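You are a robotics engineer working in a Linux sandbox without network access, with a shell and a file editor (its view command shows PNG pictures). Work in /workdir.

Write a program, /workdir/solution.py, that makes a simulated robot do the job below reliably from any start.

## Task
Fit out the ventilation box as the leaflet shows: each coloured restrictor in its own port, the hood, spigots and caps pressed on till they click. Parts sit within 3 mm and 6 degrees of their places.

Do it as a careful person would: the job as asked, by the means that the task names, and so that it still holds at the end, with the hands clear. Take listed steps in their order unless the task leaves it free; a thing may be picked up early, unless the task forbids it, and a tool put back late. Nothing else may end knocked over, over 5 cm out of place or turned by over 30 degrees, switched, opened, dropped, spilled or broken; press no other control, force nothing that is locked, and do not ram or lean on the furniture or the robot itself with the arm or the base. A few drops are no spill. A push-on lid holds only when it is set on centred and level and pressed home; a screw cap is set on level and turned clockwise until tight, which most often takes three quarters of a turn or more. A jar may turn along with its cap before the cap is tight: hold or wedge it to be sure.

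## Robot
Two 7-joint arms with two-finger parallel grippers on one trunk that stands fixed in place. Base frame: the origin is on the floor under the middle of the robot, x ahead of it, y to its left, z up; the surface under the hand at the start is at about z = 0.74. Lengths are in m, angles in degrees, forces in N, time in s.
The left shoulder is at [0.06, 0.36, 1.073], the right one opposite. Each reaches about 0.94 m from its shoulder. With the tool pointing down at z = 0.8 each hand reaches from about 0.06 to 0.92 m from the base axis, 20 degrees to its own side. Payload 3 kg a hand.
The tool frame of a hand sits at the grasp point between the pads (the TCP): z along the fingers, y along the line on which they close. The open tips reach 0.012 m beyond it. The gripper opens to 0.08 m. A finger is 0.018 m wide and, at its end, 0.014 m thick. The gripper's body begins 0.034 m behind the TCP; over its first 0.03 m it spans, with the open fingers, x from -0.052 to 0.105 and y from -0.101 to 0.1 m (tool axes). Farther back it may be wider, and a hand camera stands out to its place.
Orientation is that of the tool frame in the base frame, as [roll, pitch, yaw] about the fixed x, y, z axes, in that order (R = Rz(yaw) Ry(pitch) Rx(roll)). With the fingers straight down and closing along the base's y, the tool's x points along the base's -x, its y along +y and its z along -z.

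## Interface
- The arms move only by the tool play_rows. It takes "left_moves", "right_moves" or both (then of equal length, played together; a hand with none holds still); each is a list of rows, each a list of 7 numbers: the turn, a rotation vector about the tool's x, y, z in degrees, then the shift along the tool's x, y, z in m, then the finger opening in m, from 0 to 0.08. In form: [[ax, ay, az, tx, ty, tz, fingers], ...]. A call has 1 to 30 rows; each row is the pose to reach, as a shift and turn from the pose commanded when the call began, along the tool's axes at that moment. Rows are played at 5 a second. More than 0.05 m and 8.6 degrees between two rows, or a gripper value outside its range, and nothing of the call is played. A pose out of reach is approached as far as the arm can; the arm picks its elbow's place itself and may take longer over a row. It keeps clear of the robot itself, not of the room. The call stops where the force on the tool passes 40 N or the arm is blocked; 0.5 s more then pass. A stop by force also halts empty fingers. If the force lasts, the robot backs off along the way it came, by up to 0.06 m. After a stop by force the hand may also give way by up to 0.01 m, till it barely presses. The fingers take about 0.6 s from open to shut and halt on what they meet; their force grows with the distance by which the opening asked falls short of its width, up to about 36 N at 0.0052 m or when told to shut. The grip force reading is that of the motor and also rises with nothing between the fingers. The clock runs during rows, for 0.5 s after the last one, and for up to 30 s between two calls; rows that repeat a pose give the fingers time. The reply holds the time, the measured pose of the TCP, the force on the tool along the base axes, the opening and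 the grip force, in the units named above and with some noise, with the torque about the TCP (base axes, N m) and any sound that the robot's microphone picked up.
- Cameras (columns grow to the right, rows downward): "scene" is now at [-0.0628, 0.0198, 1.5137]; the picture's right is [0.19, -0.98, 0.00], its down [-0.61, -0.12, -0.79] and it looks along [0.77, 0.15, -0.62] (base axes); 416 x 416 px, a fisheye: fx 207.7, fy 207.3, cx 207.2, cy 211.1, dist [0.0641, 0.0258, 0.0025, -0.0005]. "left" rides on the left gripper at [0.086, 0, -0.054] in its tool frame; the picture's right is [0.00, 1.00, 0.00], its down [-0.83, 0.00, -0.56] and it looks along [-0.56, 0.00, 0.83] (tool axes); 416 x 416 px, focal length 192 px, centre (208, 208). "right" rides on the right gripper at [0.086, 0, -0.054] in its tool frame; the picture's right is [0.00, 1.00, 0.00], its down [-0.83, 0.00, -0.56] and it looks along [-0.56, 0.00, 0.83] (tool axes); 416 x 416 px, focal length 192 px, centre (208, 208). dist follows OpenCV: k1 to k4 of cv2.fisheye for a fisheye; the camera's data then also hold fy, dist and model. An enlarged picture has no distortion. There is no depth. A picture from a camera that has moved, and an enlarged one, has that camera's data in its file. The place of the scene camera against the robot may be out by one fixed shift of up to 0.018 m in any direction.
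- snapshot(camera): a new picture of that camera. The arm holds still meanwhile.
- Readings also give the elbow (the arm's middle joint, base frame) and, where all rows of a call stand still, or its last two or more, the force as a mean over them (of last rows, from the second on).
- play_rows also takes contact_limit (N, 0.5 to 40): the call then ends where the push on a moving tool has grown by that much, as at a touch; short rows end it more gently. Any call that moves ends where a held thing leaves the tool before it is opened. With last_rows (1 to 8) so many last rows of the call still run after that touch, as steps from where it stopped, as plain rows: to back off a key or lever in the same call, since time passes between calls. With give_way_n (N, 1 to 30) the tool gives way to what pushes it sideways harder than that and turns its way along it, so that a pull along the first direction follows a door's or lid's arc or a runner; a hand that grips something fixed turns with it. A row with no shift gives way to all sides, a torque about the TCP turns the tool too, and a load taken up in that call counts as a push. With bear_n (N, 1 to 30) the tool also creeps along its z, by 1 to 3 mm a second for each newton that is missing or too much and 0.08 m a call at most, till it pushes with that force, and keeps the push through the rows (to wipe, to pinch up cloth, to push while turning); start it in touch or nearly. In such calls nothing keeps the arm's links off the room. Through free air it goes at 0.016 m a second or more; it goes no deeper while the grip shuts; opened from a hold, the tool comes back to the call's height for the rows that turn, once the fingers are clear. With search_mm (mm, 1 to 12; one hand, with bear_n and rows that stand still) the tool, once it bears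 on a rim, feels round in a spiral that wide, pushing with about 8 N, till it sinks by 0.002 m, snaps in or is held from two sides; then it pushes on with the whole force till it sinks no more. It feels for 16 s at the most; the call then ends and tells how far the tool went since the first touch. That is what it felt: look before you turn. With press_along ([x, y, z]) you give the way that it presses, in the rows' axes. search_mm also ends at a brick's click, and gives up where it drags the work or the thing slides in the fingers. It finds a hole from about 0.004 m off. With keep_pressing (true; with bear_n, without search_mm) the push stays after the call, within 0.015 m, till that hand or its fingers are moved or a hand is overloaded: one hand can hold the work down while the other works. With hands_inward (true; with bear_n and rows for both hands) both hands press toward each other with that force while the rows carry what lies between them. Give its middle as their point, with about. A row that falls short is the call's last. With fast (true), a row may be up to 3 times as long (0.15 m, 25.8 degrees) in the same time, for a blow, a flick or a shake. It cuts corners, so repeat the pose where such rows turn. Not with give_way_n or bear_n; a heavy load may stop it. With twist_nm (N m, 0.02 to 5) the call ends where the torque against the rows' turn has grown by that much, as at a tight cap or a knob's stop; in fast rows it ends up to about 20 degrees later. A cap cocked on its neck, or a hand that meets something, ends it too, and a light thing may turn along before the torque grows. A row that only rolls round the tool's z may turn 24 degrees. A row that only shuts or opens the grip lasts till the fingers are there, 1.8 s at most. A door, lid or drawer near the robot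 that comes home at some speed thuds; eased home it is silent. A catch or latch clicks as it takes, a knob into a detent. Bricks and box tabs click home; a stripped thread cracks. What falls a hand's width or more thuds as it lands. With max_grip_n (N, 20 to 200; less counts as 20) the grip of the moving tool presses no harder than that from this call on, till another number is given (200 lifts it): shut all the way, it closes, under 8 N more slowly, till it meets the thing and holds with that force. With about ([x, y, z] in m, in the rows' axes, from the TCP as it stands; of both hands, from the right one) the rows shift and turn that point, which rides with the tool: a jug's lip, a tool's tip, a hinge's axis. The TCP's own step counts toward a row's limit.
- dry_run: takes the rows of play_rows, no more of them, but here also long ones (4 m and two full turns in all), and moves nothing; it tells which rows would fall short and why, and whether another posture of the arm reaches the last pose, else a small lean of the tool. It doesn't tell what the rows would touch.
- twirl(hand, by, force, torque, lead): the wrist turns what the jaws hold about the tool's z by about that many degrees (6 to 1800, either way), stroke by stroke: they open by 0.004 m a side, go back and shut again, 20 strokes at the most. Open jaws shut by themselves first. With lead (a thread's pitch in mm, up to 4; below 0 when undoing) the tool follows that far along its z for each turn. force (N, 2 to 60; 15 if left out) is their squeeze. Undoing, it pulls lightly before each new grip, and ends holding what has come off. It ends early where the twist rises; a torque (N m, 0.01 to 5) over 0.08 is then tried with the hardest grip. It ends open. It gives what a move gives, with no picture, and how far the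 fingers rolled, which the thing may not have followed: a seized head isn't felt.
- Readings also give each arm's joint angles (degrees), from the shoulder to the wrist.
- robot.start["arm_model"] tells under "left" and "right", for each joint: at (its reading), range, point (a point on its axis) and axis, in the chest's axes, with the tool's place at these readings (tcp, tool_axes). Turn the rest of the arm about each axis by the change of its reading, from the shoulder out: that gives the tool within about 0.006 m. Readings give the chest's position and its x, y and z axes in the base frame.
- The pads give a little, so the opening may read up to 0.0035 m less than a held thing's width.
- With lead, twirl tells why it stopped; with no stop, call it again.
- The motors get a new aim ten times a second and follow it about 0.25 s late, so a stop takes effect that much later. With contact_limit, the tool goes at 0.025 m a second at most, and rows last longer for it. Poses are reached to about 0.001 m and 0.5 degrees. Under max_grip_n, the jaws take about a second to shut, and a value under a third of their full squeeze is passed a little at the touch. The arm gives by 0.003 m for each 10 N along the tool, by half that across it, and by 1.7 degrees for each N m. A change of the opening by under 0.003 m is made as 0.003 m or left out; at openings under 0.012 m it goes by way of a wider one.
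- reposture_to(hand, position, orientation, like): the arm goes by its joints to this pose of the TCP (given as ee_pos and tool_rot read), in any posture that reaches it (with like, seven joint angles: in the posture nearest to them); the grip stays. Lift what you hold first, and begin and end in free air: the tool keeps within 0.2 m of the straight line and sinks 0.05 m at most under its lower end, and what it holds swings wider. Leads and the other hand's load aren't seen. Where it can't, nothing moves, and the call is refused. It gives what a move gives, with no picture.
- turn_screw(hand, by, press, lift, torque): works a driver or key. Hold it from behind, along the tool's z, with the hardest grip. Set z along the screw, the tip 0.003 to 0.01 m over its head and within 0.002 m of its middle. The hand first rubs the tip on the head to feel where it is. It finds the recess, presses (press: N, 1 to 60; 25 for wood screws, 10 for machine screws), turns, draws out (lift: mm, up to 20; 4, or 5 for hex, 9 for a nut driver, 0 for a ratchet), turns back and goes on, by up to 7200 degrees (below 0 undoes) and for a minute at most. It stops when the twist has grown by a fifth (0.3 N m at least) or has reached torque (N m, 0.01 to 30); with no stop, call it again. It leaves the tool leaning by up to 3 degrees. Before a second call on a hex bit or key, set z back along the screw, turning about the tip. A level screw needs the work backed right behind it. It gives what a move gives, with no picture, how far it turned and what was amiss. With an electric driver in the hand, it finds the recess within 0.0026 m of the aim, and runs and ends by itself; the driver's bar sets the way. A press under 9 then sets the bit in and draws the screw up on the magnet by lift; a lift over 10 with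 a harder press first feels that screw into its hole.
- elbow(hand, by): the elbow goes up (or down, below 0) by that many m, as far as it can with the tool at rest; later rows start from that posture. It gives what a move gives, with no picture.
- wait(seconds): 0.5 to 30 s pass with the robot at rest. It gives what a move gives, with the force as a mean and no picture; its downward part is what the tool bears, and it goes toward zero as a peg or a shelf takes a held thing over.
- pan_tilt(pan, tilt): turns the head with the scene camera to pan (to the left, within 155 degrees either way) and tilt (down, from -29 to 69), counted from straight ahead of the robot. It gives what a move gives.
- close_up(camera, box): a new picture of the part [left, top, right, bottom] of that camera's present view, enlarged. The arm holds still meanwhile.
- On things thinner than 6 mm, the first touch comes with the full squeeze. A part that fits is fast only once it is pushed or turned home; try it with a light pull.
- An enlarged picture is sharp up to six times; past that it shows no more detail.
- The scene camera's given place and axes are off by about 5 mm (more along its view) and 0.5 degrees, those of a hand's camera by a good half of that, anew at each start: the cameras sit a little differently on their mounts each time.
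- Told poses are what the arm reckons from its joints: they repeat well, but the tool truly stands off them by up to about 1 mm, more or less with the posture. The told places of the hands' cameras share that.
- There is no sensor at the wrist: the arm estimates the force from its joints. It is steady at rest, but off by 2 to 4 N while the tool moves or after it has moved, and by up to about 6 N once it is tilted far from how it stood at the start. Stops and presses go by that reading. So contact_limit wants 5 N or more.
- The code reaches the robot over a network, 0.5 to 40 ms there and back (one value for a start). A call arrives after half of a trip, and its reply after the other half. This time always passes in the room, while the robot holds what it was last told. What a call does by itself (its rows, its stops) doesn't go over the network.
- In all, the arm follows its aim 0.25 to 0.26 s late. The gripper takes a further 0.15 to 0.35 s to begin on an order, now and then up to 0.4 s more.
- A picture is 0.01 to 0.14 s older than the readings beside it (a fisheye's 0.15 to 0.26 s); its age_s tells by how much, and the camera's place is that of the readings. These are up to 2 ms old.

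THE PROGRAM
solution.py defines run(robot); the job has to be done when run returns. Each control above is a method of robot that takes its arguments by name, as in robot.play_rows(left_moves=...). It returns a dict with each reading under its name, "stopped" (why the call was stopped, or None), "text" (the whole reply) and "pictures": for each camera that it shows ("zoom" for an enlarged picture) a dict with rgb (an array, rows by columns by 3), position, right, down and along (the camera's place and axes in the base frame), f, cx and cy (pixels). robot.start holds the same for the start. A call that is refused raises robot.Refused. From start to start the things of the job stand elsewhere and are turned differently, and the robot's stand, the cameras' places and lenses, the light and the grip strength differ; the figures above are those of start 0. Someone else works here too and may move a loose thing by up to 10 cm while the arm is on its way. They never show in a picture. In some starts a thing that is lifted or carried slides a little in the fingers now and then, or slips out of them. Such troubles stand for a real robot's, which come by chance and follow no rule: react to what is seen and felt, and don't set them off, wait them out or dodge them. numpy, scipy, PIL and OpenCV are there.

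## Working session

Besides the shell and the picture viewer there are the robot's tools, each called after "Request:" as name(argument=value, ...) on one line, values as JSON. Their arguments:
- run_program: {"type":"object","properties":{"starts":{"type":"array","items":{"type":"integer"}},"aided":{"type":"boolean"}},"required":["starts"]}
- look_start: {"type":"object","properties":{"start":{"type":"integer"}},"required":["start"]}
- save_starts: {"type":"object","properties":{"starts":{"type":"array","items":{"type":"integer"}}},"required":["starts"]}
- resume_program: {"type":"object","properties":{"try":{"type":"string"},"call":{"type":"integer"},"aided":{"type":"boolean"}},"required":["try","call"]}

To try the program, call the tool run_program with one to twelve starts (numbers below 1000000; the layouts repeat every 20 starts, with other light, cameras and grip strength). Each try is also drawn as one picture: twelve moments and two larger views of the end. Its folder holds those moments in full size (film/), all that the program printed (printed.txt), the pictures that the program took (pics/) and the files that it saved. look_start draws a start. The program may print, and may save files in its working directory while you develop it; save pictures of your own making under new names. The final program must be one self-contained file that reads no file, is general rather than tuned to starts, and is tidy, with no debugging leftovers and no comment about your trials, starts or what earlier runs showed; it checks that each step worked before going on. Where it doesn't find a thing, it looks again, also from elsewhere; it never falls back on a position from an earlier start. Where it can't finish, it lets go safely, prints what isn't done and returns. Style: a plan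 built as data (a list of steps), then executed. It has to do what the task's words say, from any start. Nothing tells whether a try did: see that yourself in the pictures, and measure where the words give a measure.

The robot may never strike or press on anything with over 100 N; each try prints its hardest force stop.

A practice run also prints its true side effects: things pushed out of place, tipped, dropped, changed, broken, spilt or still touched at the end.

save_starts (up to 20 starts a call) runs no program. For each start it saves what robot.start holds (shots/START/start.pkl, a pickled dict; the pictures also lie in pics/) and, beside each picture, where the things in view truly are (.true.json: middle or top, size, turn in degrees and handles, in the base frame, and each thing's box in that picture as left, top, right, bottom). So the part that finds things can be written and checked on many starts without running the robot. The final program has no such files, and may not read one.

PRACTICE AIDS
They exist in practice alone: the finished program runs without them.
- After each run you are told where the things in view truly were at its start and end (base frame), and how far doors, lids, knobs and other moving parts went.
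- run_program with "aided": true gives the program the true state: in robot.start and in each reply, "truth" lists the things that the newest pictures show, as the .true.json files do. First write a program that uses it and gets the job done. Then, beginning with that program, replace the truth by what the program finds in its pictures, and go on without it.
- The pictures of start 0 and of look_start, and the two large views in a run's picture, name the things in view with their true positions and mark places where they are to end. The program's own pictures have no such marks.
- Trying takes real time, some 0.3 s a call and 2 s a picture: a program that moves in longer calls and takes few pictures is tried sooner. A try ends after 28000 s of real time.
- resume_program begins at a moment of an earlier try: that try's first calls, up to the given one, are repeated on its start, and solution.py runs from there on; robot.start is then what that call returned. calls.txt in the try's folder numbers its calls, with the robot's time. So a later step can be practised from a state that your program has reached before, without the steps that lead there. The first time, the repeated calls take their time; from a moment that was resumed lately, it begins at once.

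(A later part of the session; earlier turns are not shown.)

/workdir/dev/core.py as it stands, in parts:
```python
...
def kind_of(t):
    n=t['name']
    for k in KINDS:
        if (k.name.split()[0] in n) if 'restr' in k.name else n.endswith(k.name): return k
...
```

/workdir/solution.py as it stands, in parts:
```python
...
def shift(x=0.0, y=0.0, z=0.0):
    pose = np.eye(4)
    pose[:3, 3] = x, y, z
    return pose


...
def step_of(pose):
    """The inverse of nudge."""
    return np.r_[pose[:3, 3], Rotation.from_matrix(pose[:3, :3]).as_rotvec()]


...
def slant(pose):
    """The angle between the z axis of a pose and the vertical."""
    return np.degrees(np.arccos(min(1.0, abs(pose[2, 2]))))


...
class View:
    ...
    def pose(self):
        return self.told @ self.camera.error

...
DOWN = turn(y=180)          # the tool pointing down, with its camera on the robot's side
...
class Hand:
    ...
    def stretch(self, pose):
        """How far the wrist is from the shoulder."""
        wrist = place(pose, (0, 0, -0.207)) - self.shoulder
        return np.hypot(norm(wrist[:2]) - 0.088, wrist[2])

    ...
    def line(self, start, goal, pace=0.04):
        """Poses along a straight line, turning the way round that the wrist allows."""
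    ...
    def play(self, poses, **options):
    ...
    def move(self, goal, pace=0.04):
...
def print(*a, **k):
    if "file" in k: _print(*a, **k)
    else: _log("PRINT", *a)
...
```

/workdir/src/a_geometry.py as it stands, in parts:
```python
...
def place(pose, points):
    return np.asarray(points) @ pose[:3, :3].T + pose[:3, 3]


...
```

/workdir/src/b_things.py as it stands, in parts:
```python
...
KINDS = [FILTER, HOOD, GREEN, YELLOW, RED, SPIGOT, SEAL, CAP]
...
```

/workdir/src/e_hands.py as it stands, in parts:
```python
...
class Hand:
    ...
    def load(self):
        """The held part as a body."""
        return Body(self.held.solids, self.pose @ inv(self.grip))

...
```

```bash
cd /workdir && head -3 runs/022_start127/calls.txt | cut -c1-300; sed -n '308,340p' runs/022_start127/calls.txt | cut -c1-260; sed -n 170,200p runs/022_start127/log.txt | cut -c1-200
```

```text
1 1.8 s play_rows
2 1.8 s snapshot
3 3.5 s play_rows
308 412.4 s close_up
309 414.5 s play_rows
310 417.8 s play_rows
311 419.1 s play_rows
312 419.1 s close_up
313 420.4 s play_rows
314 423.4 s play_rows
315 423.4 s close_up
316 425.1 s play_rows
317 428.2 s play_rows
318 429.2 s play_rows
319 431.4 s play_rows
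320 433.1 s play_rows
321 434.5 s play_rows
322 434.6 s close_up
323 435.9 s play_rows
324 438.8 s play_rows
325 438.8 s close_up
326 442.5 s play_rows
327 443.6 s play_rows
328 445.4 s play_rows
329 447.1 s play_rows
330 448.0 s play_rows
331 449.9 s play_rows
332 453.2 s play_rows
333 455.0 s play_rows
334 456.9 s play_rows
335 460.8 s play_rows
336 462.9 s play_rows
 412.4   #308 sits 0.94/0.21 [-0.1 -0.4 -0.  -0.3 -0.   1.3] True vs truth [ 0.3  0.4 -0.3] 
 412.4 STEP #308 spigot study
 412.4  #308 take right cost 1.6 lean 14 [ 305. -302.  748.] 
 419.1   #312 measure 0.89/0.19 [ 1.8 -2.  -1. ] slant 15 vs truth [ 0.5 -1.2 -1. ]
 423.4   #315 measure 0.94/0.38 [ 1.7 -2.  -0.6] slant 15 vs truth [ 0.3 -1.2 -0.6]
 425.1 PRINT spigot at study: the right hand fell short
 425.1 STEP #316 spigot study
 425.1  #316 take right cost 1.6 lean 14 [ 307. -304.  747.] 
 429.2 PRINT spigot at study: the right hand fell short
 429.2 STEP #318 spigot study
 429.2  #318 take right cost 1.6 lean 14 [ 307. -304.  747.] 
 434.5   #322 measure 0.90/0.19 [-0.   0.1 -0.5] slant 15 vs truth [ 0.4 -1.1 -1.1]
 438.8   #325 measure 0.94/0.38 [-0.   0.1 -0.5] slant 15 vs truth [ 0.3 -1.2 -1.1]
 443.6 PRINT spigot at study: the right hand fell short
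 443.6 STEP #327 spigot study
 443.6  #327 take right cost 1.6 lean 14 [ 307. -304.  747.] 
 448.0 PRINT spigot at study: the right hand fell short
 448.0 STEP #330 spigot study
 448.0  #330 take right cost 1.7 lean 14 [ 307. -304.  747.] 
 453.2 PRINT spigot at study: a move was refused (row 1 steps farther than a row can; nothing moved)
 453.2 STEP #333 spigot study
 453.2  #333 take right cost 1.7 lean 14 [ 307. -304.  747.] 
 455.0 PRINT spigot at study: the right hand fell short
 455.0 STEP #334 spigot study
 455.0  #334 take right cost 1.9 lean 14 [ 307. -304.  747.] 
 456.9 PRINT spigot at study: a move was refused (row 1 steps farther than a row can; nothing moved)
 456.9 STEP #336 spigot study
 456.9  #336 take right cost 2.6 lean 14 [ 307. -304.  747.] 
 460.8 PRINT spigot at study: the right hand fell short
 462.9 PRINT Not done: spigot at study, seal at lounge, seal at bed 1, seal at bed 2, seal at study, cap at spare 1, cap at spare 2
 462.9 END cpu 102 done 9
```

```bash
cd /workdir && grep -n -A45 "STEP #380" runs/022_start115/log.txt | cut -c1-170; grep -h " q \[" runs/02[12]*/log.txt | awk '{print}' | sed 's/.*q //' | tr -d '[]' | awk '{ if ($1>70||$1<-70||$3>70||$3<-70) print }'
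```

```text
188: 518.8 STEP #380 seal study
189- 518.8  #380 take right cost 0.4 lean 0 [ 624. -311.  746.] relay
190- 531.1   #385 measure 0.99/0.28 [0.2 1.  1. ] slant 16 vs truth [ 1.1  0.5 -1.8]
191- 535.4   #388 measure 0.96/0.65 [0.  0.9 1.3] slant 16 vs truth [ 0.9  0.5 -1.5]
192- 543.9   #393 feel from [-0.8 -3.3] to [-0.1 -0.3 -0.2] F [-0.8  0.4  1.5]
193- 545.2   closed 0.0051
194- 546.5   w 0.0051 twist 33 q [ 134  -42 -133  124  -31   28    1]
195- 551.8 PRINT seal at study: the right hand fell short
196- 557.2   #400 feel from [0.2 0.1] to [-0.6 -0.3 -0. ] F [1.4 2.1 0.9]
197- 559.0   #401 feel from [-0.6 -0.3] to [-0.   0.3  2.7] F [-0.4 -0.3  2.4]
198- 561.6 STEP #403 seal study
199- 561.6  #403 take left cost 0.9 lean 0 [610.  47. 749.] 
200- 574.5   #408 measure 0.96/0.28 [ 1.1  1.1 -0.4] slant 0 vs truth [-0.2  0.5 -0.1]
201- 579.7   #412 feel from [-0.1 -0. ] to [0.1 0.2 0.7] F [-0.2  1.1  2.8]
202- 581.0   closed 0.0051
203- 582.3   w 0.0051 twist -63 q [  7  45  26 100 -27  41 -92]
204- 585.9   #417 grip 0.96 [ 1.3 -0.8 -0.1  0.3 -0.2  0.4] w 0.0051 vs truth [ 0.9  1.6 -0.1]
205- 585.9   #417 track 0.83/1.40 [ 0.4  0.5 -0.1  0.  -0.  -0. ] z 0.0
206- 587.3   #419 grip 0.95 [-0.2  0.7  0.   0.1 -0.1  0.1] w 0.0051 vs truth [ 0.6  0.8 -0.3]
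207- 587.3   #419 track 0.78/0.93 [ 0.2 -0.1 -0.2 -0.  -0.1  0. ] z -0.2
208- 587.3   #420 grip 0.98 [ 0.  -0.1  0.  -0.1  0.2  0.2] w 0.0051 vs truth [ 0.6  0.9 -0.3]
209- 591.1   #424 feel from [-0.1  0.2] to [-0.4  0.2 -0.7] F [1.2 0.2 1.5]
210- 593.7   #427 sits 0.02/0.15 [ 0.1  0.2  0.  -0.   0.  -0.1] False vs truth [  1.    1.6 -33.4] 
211- 602.2   #433 feel from [ 0.3 -0.5] to [0.9 0.4 4.6] F [0.9 1.5 9. ]
212- 605.2   #436 sits 0.59/0.14 [-1.4 -1.   0.4  0.6 -0.2  0.1] True vs truth [-0.5 -0.8 -5.1] 
213- 605.2 STEP #436 cap spare 1
214- 605.2  #436 take left cost 0.7 lean 0 [422. 516. 749.] 
215- 611.5   #440 measure 0.90/0.18 [-2.1  0.9  0.2] slant 0 vs truth [-105.4  -34.1    0.2]
216- 616.6   #443 feel from [-0.1  0. ] to [ 0.4  0.  -0.8] F [0.9 2.3 2.1]
217- 618.5   closed 0.0566
218- 619.8   w 0.0566 twist -59 q [-34  12   8 156  -8  12 -99]
219- 624.4   #448 grip 0.94 [ 0.7 -0.1 -0.1 -0.1  0.2  0. ] w 0.0566 vs truth [0.2 1.  0.7]
220- 624.4   #448 track 0.76/1.33 [ 0.1 -0.2  0.3 -0.   0.   0.1] z 0.1
221- 626.0   #450 grip 0.88 [ 0.2 -0.3 -0.1 -0.  -0.2  0. ] w 0.0566 vs truth [0.4 1.7 0.1]
222- 626.0   #450 track 0.68/0.81 [-0.1  0.2 -0.1  0.   0.  -0. ] z -0.0
223- 626.0   #451 grip 0.90 [ 0.  -0.1  0.1 -0.  -0.1  0.1] w 0.0566 vs truth [0.3 1.8 0. ]
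224- 630.7   #455 feel from [0.2 0.2] to [0.2 0.2 4.5] F [0.4 0.8 1.9]
225- 639.5   #461 feel from [ 0.2 -0.2] to [0.3 0.  5.6] F [0.5 2.  2. ]
226- 642.6   #464 press True [ 1  1 10]-0.2 [-1  1 17]-1.4 [1 1 3]-1.3
227- 645.5 STEP #466 cap spare 2
228- 645.5  #466 take left cost 1.0 lean 0 [527. 551. 749.] 
229- 650.7   #470 measure 0.93/0.18 [-1.8  0.7  0.2] slant 0 vs truth [-0.2  0.6  0.2]
230- 659.0   #475 feel from [0.2 0.4] to [-0.   0.   0.1] F [0.4 1.1 2.5]
231- 660.8   closed 0.0569
232- 662.1   w 0.0569 twist -26 q [-33  23   9 135 -10  22 -63]
233- 667.0   #480 grip 0.92 [ 0.7 -0.5  0.1 -0.2  0.1  0. ] w 0.0569 vs truth [0.6 1.8 0.3]
-100  -38  130  124   47   40  -49
-115  -30  125  140   50   33  -55
-122  -46  137  104   42   47  -88
-128  -48  124  124  106   55  -95
-98 -44 107 156  81  43 -45
-56 -55 115 127  72  52  -4
-49 -57 114 139  81  37   5
-54 -44 112 147  74  42 -16
-83 -51 138  94  42  51 -86
 -78  -27   88  170   83   38 -138
-92 -67 109 125  80  62 -69
-113  -35  117  148   77   44 -160
 -84  -40  114  148   74   38 -140
 -96  -52  121  122   66   48 -132
-53 -59 103 170  96  58 -88
-111  -58  107  148   85   54  -72
-110  -72  136   63   42   49   26
-113  -34  137  125   40   36  -92
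-119  -31  138  134   46   29 -121
-122  -44  139  112   45   41 -114
-125  -48  130  116   55   44  -70
-119  -35  131  135   55   32  -75
-81 -38 115 152 100  28 -65
 -94  -46  138  105   41   46 -114
-72 -41 126 124  52  42 -72
-80 -55 130  97  51  53 -58
-105  -82  114   59   71   73   14
-86 -77 113  82  72  69  -8
-95 -82 116  58  69  73   5
-88 -51 107 154  84  49 -90
-133  -57  107  138   79   73    5
-85  59  73 132 -76  58  -8
-75  56  72 134 -74  55  -9
-72  60  65 120 -73  55 -49
 134  -42 -133  124  -31   28    1
```

```bash
cd /workdir && for r in runs/02[12]*; do echo "== $r"; grep -h " take \| q \[" $r/log.txt | awk '/ take /{s=substr($4,1,1); l=$8; sub(/.*lean [0-9]+ /,""); p=$0} / q \[/{t=$5; sub(/.*q \[ */,""); gsub(/\]/,""); printf "%s:%d,%d,%d(l%d t%d) ", s,$1,$2,$3,l,t}'; echo; done
```

```text
== runs/021_start101
l:-10,27,25(l0 t62) l:-15,34,23(l0 t42) l:8,29,32(l0 t66) r:-6,25,34(l0 t66) r:18,55,41(l0 t2) r:15,37,34(l0 t70) r:-34,43,29(l0 t7) r:-47,12,28(l0 t12) r:-31,22,37(l0 t22) r:-35,42,44(l0 t-40) r:-21,24,40(l0 t50) r:-37,43,40(l0 t10) r:-45,34,41(l0 t6) r:-51,35,39(l0 t5) l:-22,15,18(l0 t8) l:-18,27,18(l0 t30) 
== runs/021_start105
l:-8,36,12(l0 t47) l:-14,40,12(l0 t26) l:6,29,16(l0 t67) r:11,44,33(l0 t67) l:6,25,19(l0 t39) l:-5,24,18(l0 t26) l:27,58,33(l0 t-48) r:-100,-38,130(l0 t28) r:-115,-30,125(l0 t25) r:-122,-46,137(l0 t-18) r:-128,-48,124(l26 t32) l:-4,37,32(l0 t86) r:-32,44,43(l0 t6) r:-37,54,43(l0 t-15) r:-22,60,48(l0 t-35) l:-22,24,24(l0 t9) l:-28,37,16(l0 t11) 
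== runs/021_start108
l:-20,9,22(l0 t48) l:-22,27,13(l0 t85) l:-98,-44,107(l0 t54) l:-56,-55,115(l0 t87) l:-49,-57,114(l14 t97) l:-54,-44,112(l0 t78) l:-83,-51,138(l0 t-18) r:1,19,23(l0 t-3) r:16,6,15(l0 t-7) r:-78,-27,88(l0 t-29) r:-92,-67,109(l0 t23) r:-113,-35,117(l0 t-56) r:-84,-40,114(l0 t-45) r:-96,-52,121(l0 t-45) l:-53,-59,103(l0 t13) l:-111,-58,107(l0 t27) 
== runs/021_start120
l:-15,36,16(l0 t43) l:-15,35,16(l0 t43) l:-25,47,16(l0 t2) l:0,25,17(l0 t62) l:11,31,23(l0 t57) l:7,30,19(l0 t69) l:0,40,33(l14 t-99) l:6,45,37(l0 t-40) r:-12,24,18(l0 t42) r:-13,15,24(l0 t-25) r:4,52,18(l14 t-4) l:-110,-72,136(l0 t84) r:13,31,-3(l0 t8) r:7,42,0(l0 t-17) r:11,44,3(l0 t-23) l:-42,30,40(l0 t13) l:-50,36,32(l0 t17) 
== runs/022_start103
l:-16,20,13(l0 t45) l:-35,46,26(l14 t-57) l:-29,56,26(l14 t-54) l:-29,56,25(l14 t-54) l:-46,31,33(l14 t-115) l:1,16,11(l0 t55) l:2,23,26(l0 t-30) l:5,18,16(l0 t45) l:-24,36,10(l0 t-43) l:23,40,26(l0 t-26) l:27,56,14(l0 t25) l:36,51,19(l0 t21) l:44,60,21(l0 t12) l:19,50,9(l0 t31) l:22,30,13(l0 t30) r:-4,23,6(l0 t-44) l:1,18,8(l0 t65) r:21,43,-15(l0 t10) l:9,41,17(l0 t141) l:-35,28,14(l0 t61) l:-31,20,26(l0 t-17) 
== runs/022_start106
l:-13,25,16(l0 t47) l:-15,27,6(l0 t94) l:7,22,20(l0 t72) r:8,28,24(l14 t61) r:-9,46,52(l14 t-98) l:4,14,17(l0 t28) r:-33,31,58(l0 t23) r:-52,20,59(l0 t21) r:-55,14,50(l0 t23) r:-113,-34,137(l0 t-20) r:-119,-31,138(l0 t-43) r:-122,-44,139(l0 t-40) r:-125,-48,130(l0 t10) r:-119,-35,131(l0 t8) l:-10,14,18(l0 t11) l:-29,17,12(l0 t15) 
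== runs/022_start109
l:-21,28,17(l0 t40) l:-33,41,20(l0 t-39) l:-11,17,18(l0 t56) l:8,27,28(l0 t53) l:-7,21,24(l0 t60) l:-34,28,20(l0 t-8) l:12,40,34(l0 t2) r:20,10,-7(l0 t-53) r:28,18,-4(l0 t-51) r:32,31,-4(l0 t-22) l:17,63,37(l0 t61) r:17,37,-7(l0 t15) r:23,38,-1(l0 t0) r:17,25,-3(l0 t-3) l:-35,24,26(l0 t12) l:-46,23,19(l0 t21) 
== runs/022_start110
l:-15,31,19(l0 t47) l:-30,19,20(l0 t-48) l:0,26,24(l0 t69) r:8,33,31(l0 t61) l:6,31,26(l0 t77) l:-15,25,29(l0 t62) l:18,46,35(l0 t85) r:-34,19,40(l0 t14) r:-54,24,44(l0 t-47) r:-9,48,32(l0 t-18) r:-25,33,34(l0 t-44) r:-33,31,33(l0 t-48) r:-31,43,34(l0 t-54) r:-22,44,34(l0 t-43) l:-40,33,26(l0 t9) l:-33,45,24(l0 t10) 
== runs/022_start111
l:-19,19,18(l0 t41) l:-25,36,10(l0 t13) l:-29,17,14(l0 t-43) l:6,22,27(l0 t92) l:-7,34,47(l0 t-56) l:-81,-38,115(l14 t50) l:-94,-46,138(l0 t-44) l:-72,-41,126(l0 t7) l:-80,-55,130(l0 t15) r:17,2,-11(l0 t-60) l:-105,-82,114(l0 t81) l:-86,-77,113(l0 t68) l:-95,-82,116(l0 t72) r:14,24,-3(l0 t8) l:-88,-51,107(l0 t10) l:-133,-57,107(l0 t107) 
== runs/022_start114
l:6,30,7(l0 t60) l:5,27,4(l0 t53) l:25,30,10(l0 t82) r:-3,30,34(l0 t54) r:-33,36,49(l14 t-104) l:14,29,-14(l0 t6) r:-85,59,73(l0 t-11) r:-75,56,72(l0 t-11) r:-63,54,70(l0 t-1) r:-47,66,66(l0 t-36) r:-65,63,67(l0 t-53) r:-53,68,64(l0 t-52) r:-72,60,65(l0 t-47) r:-51,64,56(l0 t-9) r:10,72,61(l0 t-9) l:17,46,-20(l0 t25) 
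== runs/022_start115
l:-14,19,10(l0 t40) l:-22,29,11(l14 t18) l:11,32,34(l0 t-54) l:-2,16,31(l0 t-36) l:16,44,14(l0 t72) l:-6,11,24(l0 t33) l:8,38,31(l0 t16) l:14,44,33(l0 t12) l:24,44,34(l0 t13) r:34,7,-33(l14 t-62) l:19,60,31(l0 t71) l:-18,45,47(l0 t-74) l:37,68,28(l0 t79) r:134,-42,-133(l0 t33) l:7,45,26(l0 t-63) l:-34,12,8(l0 t-59) l:-33,23,9(l0 t-26) 
== runs/022_start127
l:-15,7,12(l0 t42) l:10,5,-9(l0 t-21) l:24,6,12(l0 t68) l:19,6,2(l0 t68) l:38,14,10(l0 t87) l:30,10,9(l0 t85) l:7,3,11(l0 t65) r:4,4,28(l0 t7) r:2,17,28(l0 t-7) r:8,13,38(l0 t55) 
```

View /workdir/start0/pics/000_scene.png

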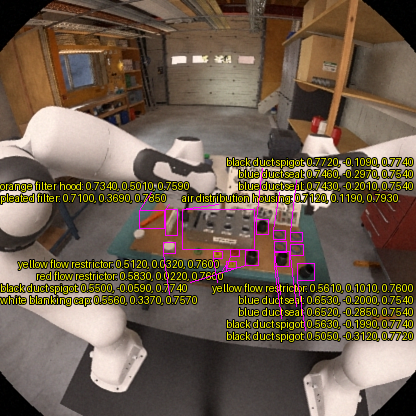

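```bash
cd /workdir && cat src/[a-y]_*.py > solution.py && cat >> solution.py <<'E'

def run(robot):
    np.set_printoptions(precision=3, suppress=True, linewidth=200)
    h = Hand(robot, "right")
    last = {}
    old = h.read
    def read(r): old(r); last.update(r)
    h.read = read
    def show(tag): print(tag, h.pose[:3, 3], "sl %.1f" % slant(h.pose), "st %.3f" % h.stretch(h.pose), np.round(last["right_joint angles"]).astype(int), "|", last["text"].split("\n")[0][:200], "|", h.stopped)
    def rows(poses): return [[*np.degrees(s[3:]).tolist(), *s[:3].tolist(), 0.08] for s in (step_of(inv(h.pose) @ p) for p in poses)]
    h.move(shift(0.40, -0.34, 1.0) @ DOWN); show("a")
    g = shift(0.28, -0.34, 0.88) @ DOWN
    print(robot.dry_run(right_moves=rows([g]))["text"][:500])
    h.play(h.line(h.pose, g) + [g]); show("b"); print(last["text"][:600])
    h.play([h.pose] * 2); show("zero")
    h.play([shift(x=0.03) @ h.pose] * 2); show("x+.03")
    h.play([shift(x=0.04) @ h.pose] * 2); show("x+.04")
    h.move(shift(0.55, -0.55, 1.12) @ DOWN); show("high")
    for like in ([-120, -45, 130, 120, 50, 40, -60], [0, 10, 0, 110, 0, 60, -45], [120, -45, -130, 120, -50, 40, -60], [0, 10, 0, 110, 0, 60, -45]):
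        try:
            t = last["clock"]
            h.read(robot.reposture_to(hand="right", position=[0.55, -0.55, 1.12], orientation=[180, 0, 180], like=like)); show("rep %.1f" % (last["clock"] - t))
        except robot.Refused as e: print("refused", e)
E
```

```text
(no output)
```

Request:
run_program(starts=[0], aided=true)

```text
start 0: the program ran to its end; ended at 21 s after 11 calls; force stops 0; side effects: none; picture: runs/023_start0/film.png
truly, at the start (base frame, m): air distribution housing middle [0.712, 0.119, 0.793], turned -91.0 degrees; pleated filter middle [0.71, 0.369, 0.785], turned -91.0 degrees; green flow restrictor middle [0.559, 0.193, 0.76], turned 100.0 degrees; yellow flow restrictor middle [0.512, 0.032, 0.76], turned 12.0 degrees; red flow restrictor middle [0.583, 0.022, 0.76], turned -1.0 degrees; yellow flow restrictor middle [0.561, 0.101, 0.76], turned -91.0 degrees; blue duct seal middle [0.653, -0.2, 0.754], turned -91.0 degrees; blue duct seal middle [0.652, -0.285, 0.754], turned -91.0 degrees; blue duct seal middle [0.743, -0.201, 0.754], turned -91.0 degrees; blue duct seal middle [0.746, -0.297, 0.754], turned -101.0 degrees; orange filter hood middle [0.734, 0.501, 0.759], turned -121.0 degrees; black duct spigot middle [0.55, -0.059, 0.774], turned 158.0 degrees; black duct spigot middle [0.563, -0.199, 0.774], turned -91.0 degrees; black duct spigot middle [0.505, -0.312, 0.772], turned 130.0 degrees; black duct spigot middle [0.772, -0.109, 0.774], turned -63.0 degrees; white blanking cap middle [0.556, 0.337, 0.757], turned -100.0 degrees
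truly, at the end (base frame, m): air distribution housing middle [0.712, 0.119, 0.793], turned -91.0 degrees; pleated filter middle [0.71, 0.369, 0.785], turned -91.0 degrees; green flow restrictor middle [0.559, 0.193, 0.76], turned 100.0 degrees; yellow flow restrictor middle [0.512, 0.032, 0.76], turned 12.0 degrees; red flow restrictor middle [0.583, 0.022, 0.76], turned -1.0 degrees; yellow flow restrictor middle [0.561, 0.101, 0.76], turned -91.0 degrees; blue duct seal middle [0.653, -0.2, 0.754], turned -91.0 degrees; blue duct seal middle [0.652, -0.285, 0.754], turned -91.0 degrees; blue duct seal middle [0.743, -0.201, 0.754], turned -91.0 degrees; blue duct seal middle [0.746, -0.297, 0.754], turned -101.0 degrees; orange filter hood middle [0.734, 0.501, 0.759], turned -121.0 degrees; black duct spigot middle [0.55, -0.059, 0.774], turned 158.0 degrees; black duct spigot middle [0.563, -0.199, 0.774], turned -91.0 degrees; black duct spigot middle [0.505, -0.312, 0.772], turned 130.0 degrees; black duct spigot middle [0.772, -0.109, 0.774], turned -63.0 degrees; white blanking cap middle [0.556, 0.337, 0.757], turned -100.0 degrees
a [ 0.4  -0.34  1.  ] sl 0.1 st 0.286 [  6 -32  -3 161  -2  51   5] | clock: 2.0 | None
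right hand would fall short: row 1 (row 1: joint 2, 4 at its end (1 is at the shoulder); short by 0.044 m and 0.0 degrees; another posture of the arm reaches the last pose)
b [ 0.312 -0.339  0.911] sl 0.0 st 0.171 [-52 -99  80 174  80 100 -46] | clock: 5.7 | None
clock: 5.7
left_ee_pos: [0.4907, 0.1893, 1.0341]
left_tool_rot: [-180.0, 0.0, 180.0]
left_ft_force: [0.9, -0.2, -0.1]
left_torque: [-0.02, 0.14, -0.09]
left_grip_width: 0.0799
left_grasp_force: 0.1
left_joint angles: [14.9, -12.0, 6.6, 137.8, 1.6, 54.1, 20.4]
left_elbow: [0.072, 0.3469, 1.3989]
right_ee_pos: [0.3119, -0.3394, 0.9115]
right_tool_rot: [180.0, 0.0, -180.0]
right_ft_force: [-0.2, -0.1, -0.2]
right_torque: [0.06, -0.2, 0.17]
right_grip_width: 0.0799
right_grasp_force: 0.1
right_joint angles: [-52.1, -98.8, 79.5, 173.9, 80.5, 99.8, -46.0]
right_elbow: [-0.0687, -0.0621, 1.04]
right 
zero [ 0.312 -0.339  0.911] sl 0.0 st 0.171 [-52 -99  80 174  80 100 -46] | clock: 6.6 | None
x+.03 [ 0.342 -0.34   0.912] sl 0.3 st 0.201 [-59 -91  79 169  79  93 -48] | clock: 7.5 | None
x+.04 [ 0.382 -0.339  0.912] sl 0.3 st 0.240 [-66 -81  80 162  77  85 -48] | clock: 8.5 | None
high [ 0.549 -0.551  1.12 ] sl 0.1 st 0.506 [-120  -59   71  113   54   93  -60] | clock: 11.0 | None
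rep 0.9 [ 0.55  -0.55   1.121] sl 0.1 st 0.507 [-119  -55   72  114   51   90  -58] | clock: 11.9 | None
rep 3.4 [ 0.55  -0.55   1.119] sl 0.2 st 0.505 [-24  -6   2 118   0  68 -21] | clock: 15.3 | None
rep 2.9 [ 0.55 -0.55  1.12] sl 0.1 st 0.506 [ 52 -16 -68 118 -16  70  -9] | clock: 18.2 | None
rep 2.8 [ 0.55 -0.55  1.12] sl 0.1 st 0.506 [-19  -6  -2 118   0  68 -21] | clock: 21.0 | None
```

```bash
cd /workdir && for r in 103:144 109:85 110:82 127:190; do echo "== $r"; grep -B4 -A7 "#${r#*:} grip" runs/022_start${r%:*}/log.txt | cut -c1-150; done | grep -v "track\|closed"; echo; sed -n '/STEP #94/,/STEP #16/p' runs/022_start110/log.txt | cut -c1-150
```

```text
== 103:144
 230.9   #141 grip 0.79,0.88 [ 0.9  0.5  0.1 -0.   0.1 -0. ] w 0.0107 vs truth [-0.5  1.5  0.4]
 232.3   #143 grip 0.76,0.87 [-0.2 -0.5  0.1  0.  -0.  -0.1] w 0.0107 vs truth [-0.4  1.1 -0.4]
 232.3   #144 grip 0.69,0.87 [ 0.4  0.   0.3 -0.8 -4.5  0.2] w 0.0107 vs truth [-0.3  0.5 -0.7]
 236.4   #148 feel from [-0.3 -0.1] to [ 0.5 -0.4  0.2] F [ 1.2  2.4 -1. ]
 239.1   #151 sits 0.97/0.13 [-0.9  0.6 -0.1  0.1  0.   0.1] True vs truth [-0.5  0.1 -0.6] yaw 0
 241.9   #154 bar 1
 241.9 STEP #154 yellow restrictor bed 1
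 241.9  #154 take left cost 0.5 lean 0 [474. 104. 749.] 
 248.2   #159 measure 0.87/0.32 [-2.4  1.7  0.4] slant 1 vs truth [-0.2  0.8  0.3]
 253.4   #162 feel from [0.5 0.1] to [-0.1 -0.2 -0.4] F [0.9 0.5 0.4]
== 109:85
 137.2   #82 grip 0.75,0.76 [ 0.3 -0.2  0.1  0.   0.  -0. ] w 0.0109 vs truth [-0.4  0.1 -0.4]
 138.6   #84 grip 0.82,0.82 [-0.  -0.1  0.1 -0.   0.  -0. ] w 0.0109 vs truth [-0.8 -0.4 -0.2]
 138.6   #85 grip 0.78,0.91 [ 1.9 -0.4 -2.1 -0.3 -3.  -0. ] w 0.0109 vs truth [-2.2 -0.5  1.8]
 144.8   #91 feel from [-0.1 -0.1] to [-0.2 -0.1  0.9] F [ 1.6 -2.1  2.5]
 147.2   #94 sits 0.95/0.13 [ 0.3  1.6 -0.3 -0.2  0.   0.4] True vs truth [ 0.3 -0.9 -0.7] yaw 0
 150.0   #97 bar 0
 150.0 STEP #97 yellow restrictor bed 1
 150.0  #97 take left cost 0.5 lean 0 [459.  37. 749.] 
 155.9   #102 measure 0.91/0.33 [ 0.6 -0.9 -0.4] slant 0 vs truth [-0.  -1.2 -0.4]
 161.0   #105 feel from [-0.   0.3] to [ 0.2 -0.   0. ] F [ 1.2 -1.9  1. ]
== 110:82
 135.1   #79 grip 0.71,0.82 [ 0.4 -0.2  0.1  0.   0.   0. ] w 0.0105 vs truth [-0.6 -0.6  0.6]
 136.5   #81 grip 0.81,0.83 [ 0.1 -0.2  0.2 -0.   0.   0. ] w 0.0105 vs truth [-1.2 -0.7  0.7]
 136.5   #82 grip 0.80,0.93 [ 1.5  0.1 -1.7 -0.1 -3.3 -0.2] w 0.0105 vs truth [-2.  -0.6  2.2]
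 142.6   #88 feel from [ 0.  -0.3] to [-0.4 -0.   1.3] F [0.2 1.1 0.7]
 145.2   #91 sits 0.95/0.13 [-0.3  1.6 -0.  -0.2  0.1  0.4] True vs truth [ 0.7 -0.7 -0.5] yaw 0
 148.4   #94 bar 1
 148.4 STEP #94 yellow restrictor bed 1
 148.4  #94 take right cost 0.6 lean 0 [486.   0. 749.] 
 160.7   #100 measure 0.95/0.32 [1.7 1.4 0.7] slant 1 vs truth [0.8 0.8 0.7]
 165.8   #103 feel from [0.6 0.4] to [-0.   0.3 -0.2] F [0.  1.6 1.9]
== 127:190
 272.8   #187 grip 0.86 [ 0.2  0.2 -0.   0.  -0.   0.1] w 0.0107 vs truth [ 0.4  0.4 -0.5]
 274.2   #189 grip 0.85,0.94 [-0.2  0.  -0.  -0.  -0.   0. ] w 0.0107 vs truth [ 0.8 -0.5 -0.6]
 274.2   #190 grip 0.81,0.96 [ 2.   0.1 -1.9  0.3 -3.1 -0. ] w 0.0107 vs truth [-0.7 -0.5  1.2]
 276.9   #192 feel from [0.  0.1] to [ 0.1 -0.   8.3] F [ 1.1  0.1 -2.1]
 279.9   #196 grip 0.87 [-0.6  0.3 -0.1 -0.  -0.1  0. ] w 0.0107 vs truth [ 0.1 -0.2  1.4]
 281.3   #198 grip 0.88 [ 0.5 -0.3 -0.1  0.  -0.  -0. ] w 0.0107 vs truth [-1.   0.1  1.6]
 281.3   #199 grip 0.92 [ 0.  -0.1 -0.2  0.  -0.1 -0.1] w 0.0107 vs truth [-1.   0.1  1.8]
 284.1   #201 feel from [ 0.1 -0.1] to [0.2 0.  0.5] F [1.6 1.5 0. ]

 148.4 STEP #94 yellow restrictor bed 1
 148.4  #94 take right cost 0.6 lean 0 [486.   0. 749.] 
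 160.7   #100 measure 0.95/0.32 [1.7 1.4 0.7] slant 1 vs truth [0.8 0.8 0.7]
 165.8   #103 feel from [0.6 0.4] to [-0.   0.3 -0.2] F [0.  1.6 1.9]
 167.1   closed 0.0105
 168.4   w 0.0105 twist 61 q [  8  33  31 122 -31  33  37]
 172.9   #108 grip 0.78,0.83 [ 2.8 -0.3  0.5  0.   0.  -0.1] w 0.0105 vs truth [ 1.9 -2.5  3.7]
 172.9   #108 track 0.83/1.08 [-0.2  0.8 -0.   0.  -0.  -0.5] z -0.6
 174.2   #110 grip 0.70,0.82 [ 0.2  0.3  0.1 -0.  -0.  -0. ] w 0.0105 vs truth [ 2.1 -2.6  3.6]
 174.2   #110 track 0.82/0.72 [-0.4  0.1 -0.5  0.1 -0.1 -0. ] z -1.1
 174.2   #111 grip 0.70,0.76 [-0.2 -0.1  0.5 -0.1 -0.2  0. ] w 0.0105 vs truth [ 2.1 -2.3  3.1]
 177.6   #114 feel from [0.1 0. ] to [ 0.1  0.2 10.7] F [ 0.  -1.6  0.7]
 180.5   #118 grip 0.78,0.88 [-0.6  0.1  0.1 -0.  -0.1 -0.1] w 0.0105 vs truth [ 1.5 -2.3  2.4]
 180.5   #118 track 0.81/1.08 [-0.8 -0.3  0.9  0.  -0.   0. ] z -0.2
 181.9   #120 grip 0.71,0.78 [ 0.6  0.1  0.2 -0.1 -0.  -0. ] w 0.0105 vs truth [ 1.9 -2.5  3. ]
 181.9   #120 track 0.82/0.72 [ 0.7 -0.1 -0.5 -0.  -0.1 -0. ] z -0.6
 181.9   #121 grip 0.74,0.79 [-0.4 -0.4  0.5 -0.1 -0.2 -0.1] w 0.0105 vs truth [ 2.1 -1.9  2.5]
 185.4   #124 feel from [-0.3 -0. ] to [-0.3  0.4  9.2] F [-0.4  0.3  2.9]
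 189.8   #129 feel from [0.2 0.3] to [ 0.3 -0.3  8.3] F [-1.2 -1.3  2.3]
 194.2   #134 feel from [-0.2  0.3] to [-0.2  0.   9.6] F [-1.3 -1.3  1.6]
 197.2   #138 grip 0.79,0.85 [-0.5 -0.1  0.2 -0.  -0.1 -0. ] w 0.0105 vs truth [ 1.3 -1.7  2.2]
 197.2   #138 track 0.81/1.09 [-0.4  0.5  0.3  0.  -0.  -0. ] z -0.4
 198.5   #140 grip 0.77,0.83 [-0.3 -0.1  0.1 -0.1 -0.1 -0. ] w 0.0105 vs truth [ 1.8 -1.3  1.4]
 198.5   #140 track 0.82/0.72 [ 0.4 -0.2 -0.3  0.  -0.1 -0. ] z -0.7
 198.5   #141 grip 0.76,0.78 [-0.4 -0.2  0.6 -0.1 -0.3 -0.2] w 0.0105 vs truth [ 1.8 -0.8  0.8]
 201.0   #143 feel from [0.1 0.4] to [ 0.  -0.4  8.7] F [-0.3 -1.4  3.4]
 206.8   #150 feel from [-0.3 -0.2] to [-0.1  0.1  8. ] F [-0.6 -0.6  1.4]
 211.7   #155 feel from [0.  0.1] to [-0.5  0.8  0. ] F [-0.4 -2.  -0.1]
 214.3   #158 sits 0.97/0.08 [ 0.5 -0.2 -0.2  0.1 -0.2  0.3] True vs truth [ 0.7  1.2 -0.8] yaw 5
 217.1   #161 bar 4
 217.1 STEP #161 yellow restrictor bed 2
```

```bash
cd /workdir && grep -h -A2 "sits 0.0" runs/02[12]*/log.txt | cut -c1-130; echo; for k in filter hood restrictor spigot seal cap; do echo $k; for r in runs/02[12]*; do awk -v k=$k '/STEP/{s=($0~k)} s&&/ sits /{print $4}' $r/log.txt; done | cut -d/ -f1 | sort | tr '\n' ' ' | cut -c1-200; echo; done
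```

```text
 582.2   #420 sits 0.02/0.14 [-0.2 -0.3 -0.   0.  -0.   0.3] False vs truth [ -1.2   1.4 -33.3] 
 590.8   #426 feel from [0.1 0.1] to [ 0.1 -0.8  0.3] F [ 0.6  1.8 -0.7]
 593.8   #429 sits 0.95/0.14 [-0.7  0.4  0.3  0.1  0.3 -0.6] True vs truth [-0.7  0.7 -1. ] 
--
 508.1   #364 sits 0.03/0.15 [ 0.1 -0.1 -0.   0.   0.   0.1] False vs truth [ -1.3  -1.4 -35.2] 
 516.6   #370 feel from [0.2 0.2] to [-0.1  0.1  1.1] F [-0.6 -1.7  1. ]
 519.4   #373 sits 0.96/0.14 [ 0.5  0.8  0.4 -0.   0.1 -0.7] True vs truth [-0.8 -1.5 -1.8] 
--
 429.3   #309 sits 0.03/0.15 [ 0.2 -0.6  0.   0.   0.   0.3] False vs truth [  0.5  -0.2 -34.2] 
 438.1   #315 feel from [ 0.2 -0.3] to [0.5 0.  1.1] F [-0.9  0.3  1.7]
 441.0   #318 sits 0.97/0.15 [ 0.4  0.3  0.1 -0.5 -0.3 -1.7] True vs truth [ 0.4 -0.4 -1.2] 
--
 467.6   #340 sits 0.02/0.15 [-0.3  0.8  0.  -0.1 -0.  -0.3] False vs truth [  0.5  -0.2 -31.3] 
 476.4   #346 feel from [ 0.2 -0.3] to [0.3 0.6 0.6] F [-1.4  0.5  0.7]
 479.3   #349 sits 0.97/0.15 [-0.6  0.9  0.   0.3 -0.  -1.7] True vs truth [ 0.6  0.1 -1.3] 
--
 532.8   #396 sits 0.01/0.14 [ 0.2  0.6  0.  -0.   0.  -0.1] False vs truth [  0.5   0.  -34.2] 
 541.5   #402 feel from [ 0.2 -0.2] to [0.2 0.4 0.7] F [-0.1  0.3  0.7]
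 544.3   #405 sits 0.91/0.15 [-0.4 -0.1  0.   0.4 -0.3 -0.5] True vs truth [ 0.8 -0.4 -1.2] 
--
 593.7   #427 sits 0.02/0.15 [ 0.1  0.2  0.  -0.   0.  -0.1] False vs truth [  1.    1.6 -33.4] 
 602.2   #433 feel from [ 0.3 -0.5] to [0.9 0.4 4.6] F [0.9 1.5 9. ]
 605.2   #436 sits 0.59/0.14 [-1.4 -1.   0.4  0.6 -0.2  0.1] True vs truth [-0.5 -0.8 -5.1] 

filter
0.89 0.91 0.91 0.92 0.94 0.94 0.95 0.96 0.97 0.98 0.98 1.00 

hood
0.86 0.94 0.96 0.96 0.97 0.98 0.99 1.00 

restrictor
0.83 0.83 0.84 0.84 0.85 0.86 0.86 0.87 0.87 0.87 0.88 0.89 0.90 0.90 0.91 0.91 0.91 0.91 0.92 0.92 0.92 0.94 0.94 0.94 0.94 0.94 0.94 0.94 0.95 0.95 0.95 0.95 0.95 0.95 0.96 0.96 0.96 0.97 0.97 0.97 

spigot
0.69 0.69 0.79 0.80 0.80 0.81 0.82 0.85 0.85 0.87 0.88 0.88 0.88 0.88 0.89 0.90 0.90 0.90 0.90 0.90 0.90 0.92 0.93 0.93 0.93 0.93 0.93 0.94 0.94 0.94 0.94 0.95 0.95 0.95 0.95 0.95 0.96 0.96 0.96 0.97 

seal
0.01 0.02 0.02 0.02 0.03 0.03 0.59 0.77 0.83 0.87 0.89 0.89 0.90 0.91 0.91 0.91 0.91 0.92 0.93 0.93 0.93 0.93 0.93 0.93 0.94 0.94 0.94 0.94 0.94 0.94 0.94 0.94 0.94 0.94 0.95 0.95 0.95 0.95 0.95 0.95 

cap
```

```bash
cd /workdir && cat > /tmp/t40.py <<'E'
import sys; sys.path.insert(0,'/workdir/dev')
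from replay import *
from collections import defaultdict
st=defaultdict(list)
for run in sorted(glob.glob('/workdir/runs/02[12]*')+glob.glob('/workdir/runs/018*')+glob.glob('/workdir/runs/020*')):
    try: R=pickle.load(open(run+'/views.pkl','rb'))
    except Exception: continue
    prev=None; g0=None; lastd=None
    for r in R:
        if r['held'] is None or r['grip'] is None: prev=None; continue
        k=KINDS[r['held']]
        if prev is None: g0=r['grip']; lastd=None
        prev=r
        P=r['pose']@inv(g0); c=place(P,(0,0,k.size[2]/2))
        t=[t for t in r['truth'] if kind_of(t) is k]
        if not t: continue
        t=min(t,key=lambda t:norm(t['centre']-c))
        d=r['pose'][:3,:3].T@(t['centre']-c)*1000
        if norm(d)>30: continue
        if lastd is None: st[k.name.split()[-1]].append(d)
        if (lastd is None and norm(d)>2.6) or (lastd is not None and norm(d-lastd)>1.5): print(run.split('/')[-1],r['n'],k.name,'first' if lastd is None else 'later',d,'lean %.0f'%slant(r['pose']), np.array(t['size'])*1000)
        lastd=d
for k,v in st.items(): v=np.array(v); print(k,len(v),np.median(v,0),1.48*np.median(abs(v-np.median(v,0)),0))
E
python /tmp/t40.py
```

```text
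020_start20 80 hood first [ 2.62 -0.17 -1.08] lean 1 [ 26. 156.  21.]
020_start35 89 hood later [0.43 0.27 2.62] lean 4 [ 26. 156.  21.]
020_start35 463 seal first [-3.62 -0.85  1.2 ] lean 14 [59. 59. 11.]
020_start35 655 cap later [-0.45 -0.22 -4.95] lean 1 [58. 58. 16.]
020_start51 33 filter first [ 0.38 -1.03  6.57] lean 0 [ 12. 140.  72.]
020_start51 69 hood first [3.22 0.55 0.03] lean 1 [ 26. 156.  21.]
022_start109 208 spigot first [ 0.72 -0.1  -3.92] lean 0 [58. 58. 50.]
022_start110 108 yellow restrictor first [-0.19  0.75  4.2 ] lean 1 [40. 40. 22.]
022_start110 295 spigot first [-0.2  -0.36 -3.01] lean 0 [58. 58. 50.]
filter 18 [ 0.15 -0.08  0.27] [0.32 0.43 0.44]
hood 16 [ 0.06 -0.03 -0.02] [0.59 0.75 0.46]
restrictor 62 [-0.12 -0.03 -0.03] [0.69 0.63 0.75]
spigot 57 [-0.23 -0.15  0.06] [0.72 0.51 0.59]
seal 50 [-0.12 -0.45 -0.72] [0.71 0.57 0.47]
cap 22 [-0.12 -0.    0.28] [0.64 0.7  0.47]
```

```bash
cd /workdir && for r in 109:208 110:295; do echo "== $r"; grep -m1 -B6 -A11 "#${r#*:} grip" runs/022_start${r%:*}/log.txt | cut -c1-150; done | grep -v "track\|closed"; grep -m1 -B6 -A11 "#33 grip" runs/020_start51/log.txt | cut -c1-150| grep -v "track\|closed"
```

```text
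== 109:208
 262.1  #192 take right cost 0.1 lean 0 [ 455. -288.  746.] 
 271.4   #197 measure 1.00/0.20 [ 0.2 -0.2  0.3] slant 13 vs truth [-0.5 -0.1 -0.1]
 275.7   #200 measure 0.70/0.39 [ 0.6  0.6 -2.6] slant 11 vs truth [ 1.2  1.2 -2.8]
 281.6   #203 feel from [-0.8 -5.7] to [-0.3 -0.7  0.1] F [1.8 0.  0.3]
 284.8   w 0.0482 twist -53 q [  20   10   -7  155   47   15 -139]
 289.2   #208 grip 0.81,0.85 [-1.8 -0.5 -1.   0.  -0.3 -0. ] w 0.0482 vs truth [-1.3  2.3 -2.9]
 290.7   #210 grip 0.79,0.83 [ 0.1 -0.3 -0.5  0.  -0.1 -0. ] w 0.0482 vs truth [-0.4  2.1 -2.5]
 290.7   #211 grip 0.77,0.84 [ 0.5  0.1 -0.5 -0.  -0.1 -0. ] w 0.0482 vs truth [-0.1  1.6 -2. ]
 296.8   #217 feel from [ 0.2 -0.2] to [-0.1  0.4  3.5] F [-0.5 -0.1  3.9]
 301.1   #221 press True [-1 -1 10]-0.9 [-1 -0 17]-1.1 [ 0  1 21]-2.6 [2 1 1]-2.7
 303.7   #224 sits 0.93/0.21 [ 0.3  0.2 -0.   0.2 -0.3  0.1] True vs truth [-0.5  0.6 -0.1] 
 303.7 STEP #224 spigot bed 2
 303.7  #224 take right cost 0.1 lean 0 [ 503. -164.  749.] 
 308.9   #228 measure 0.99/0.20 [ 1.1 -0.   0.1] slant 0 vs truth [-1.   0.1  0.1]
 314.2   #231 feel from [ 0.3 -0.2] to [ 0.5  0.6 -0. ] F [ 1.5  0.4 -0.2]
== 110:295
 355.1  #279 take right cost 0.1 lean 0 [ 526. -376.  746.] 
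 360.4   #283 measure 0.96/0.20 [ 0.2 -1.3  0.1] slant 14 vs truth [-0.1  0.  -0.8]
 364.7   #286 measure 0.91/0.39 [ 0.7 -1.  -1. ] slant 13 vs truth [ 0.6  0.7 -1.9]
 371.6   #290 feel from [-0.7 -6.4] to [ 0.8 -0.6  0.3] F [ 0.8 -0.3  2.5]
 374.7   w 0.0469 twist -47 q [-54  24  44 142  -9  23 -94]
 379.5   #295 grip 0.92 [-1.  -1.7 -0.2  0.2 -0.1 -0. ] w 0.0469 vs truth [ 0.6  1.5 -2.8]
 381.0   #297 grip 0.86 [ 0.1 -0.2  0.   0.1  0.  -0.1] w 0.0469 vs truth [ 0.6  0.8 -1.9]
 381.0   #298 grip 0.92 [-0.   0.1 -0.1  0.1  0.  -0.1] w 0.0469 vs truth [ 0.6  1.8 -1.8]
 387.6   #304 feel from [ 0.6 -0.5] to [-0.3  0.7  3.4] F [-1.  -0.1  1.3]
 390.7   #307 press True [-1  0 10]-0.2 [ 1  2 19]-1.2 [0 3 2]-1.2
 393.4   #310 sits 1.00/0.21 [ 0.2  0.3 -0.   0.2 -0.4 -1.1] True vs truth [ 0.9  1.2 -1. ] 
 393.4 STEP #310 spigot study
 393.4  #310 take right cost 0.7 lean 0 [ 710. -150.  749.] 
 397.7   #314 measure 0.97/0.20 [-0.5  1.1 -0.1] slant 0 vs truth [ 0.6 -0.6 -0.1]
 403.0   #317 feel from [-0.  -0.6] to [0.1 0.6 0.2] F [-0.2 -0.5  1.2]
  38.2 nearer -34.1 -> -34.1 [ 0.  0.  0. -0.  0.  0.]
  38.2 STEP #22 filter slot
  38.2  #22 take left cost 0.5 lean 0 [588. 364. 749.] 
  65.8   #25 measure 0.91/0.30 [ 0.6 -0.8  0.1] slant 1 vs truth [ 0.1 -0.2  0.3]
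  70.5   #28 feel from [ 0.7 -0.3] to [-0.3 -0.2 -0.5] F [ 0.3 -1.7 -0.8]
  73.0   w 0.0115 twist 41 q [-18  19  17 131 -11  32   4]
  77.2   #33 grip 0.94/0.16 [ 1.9 -1.1  7.2 -0.3 -1.1  0.3] w 0.0111 vs truth [ 0.2  0.8 -0.6]
  78.2   #35 grip 0.91/0.16 [ 1.7 -0.1  0.8  0.  -1.3 -0. ] w 0.0111 vs truth [-0.3  1.1 -2. ]
  78.2   #36 grip 0.84/0.15 [ 0.5  0.1  0.1 -0.1 -0.6 -0. ] w 0.0111 vs truth [-0.1  1.2 -2. ]
  85.2    #42 heard None stopped stopped in row 12 (left hand): the force on the tool changed by as much as was asked; the 
  85.2   #42 feel from [0.1 0.7] to [0.7 0.7 8.3] F [ 1.3  1.6 -3.1]
  87.5   #45 grip 0.91/0.15 [-0.4  0.1  0.5 -0.4  0.1 -0.1] w 0.0111 vs truth [ 0.3  1.6 -2.7]
  88.5   #47 grip 0.89/0.15 [ 0.2  0.  -0.   0.1  0.1  0. ] w 0.0111 vs truth [ 0.2  1.  -2.3]
  88.5   #48 grip 0.87/0.14 [ 0.1  0.1  0.2 -0.  -0.2 -0.2] w 0.0111 vs truth [ 0.3  1.9 -2.5]
```

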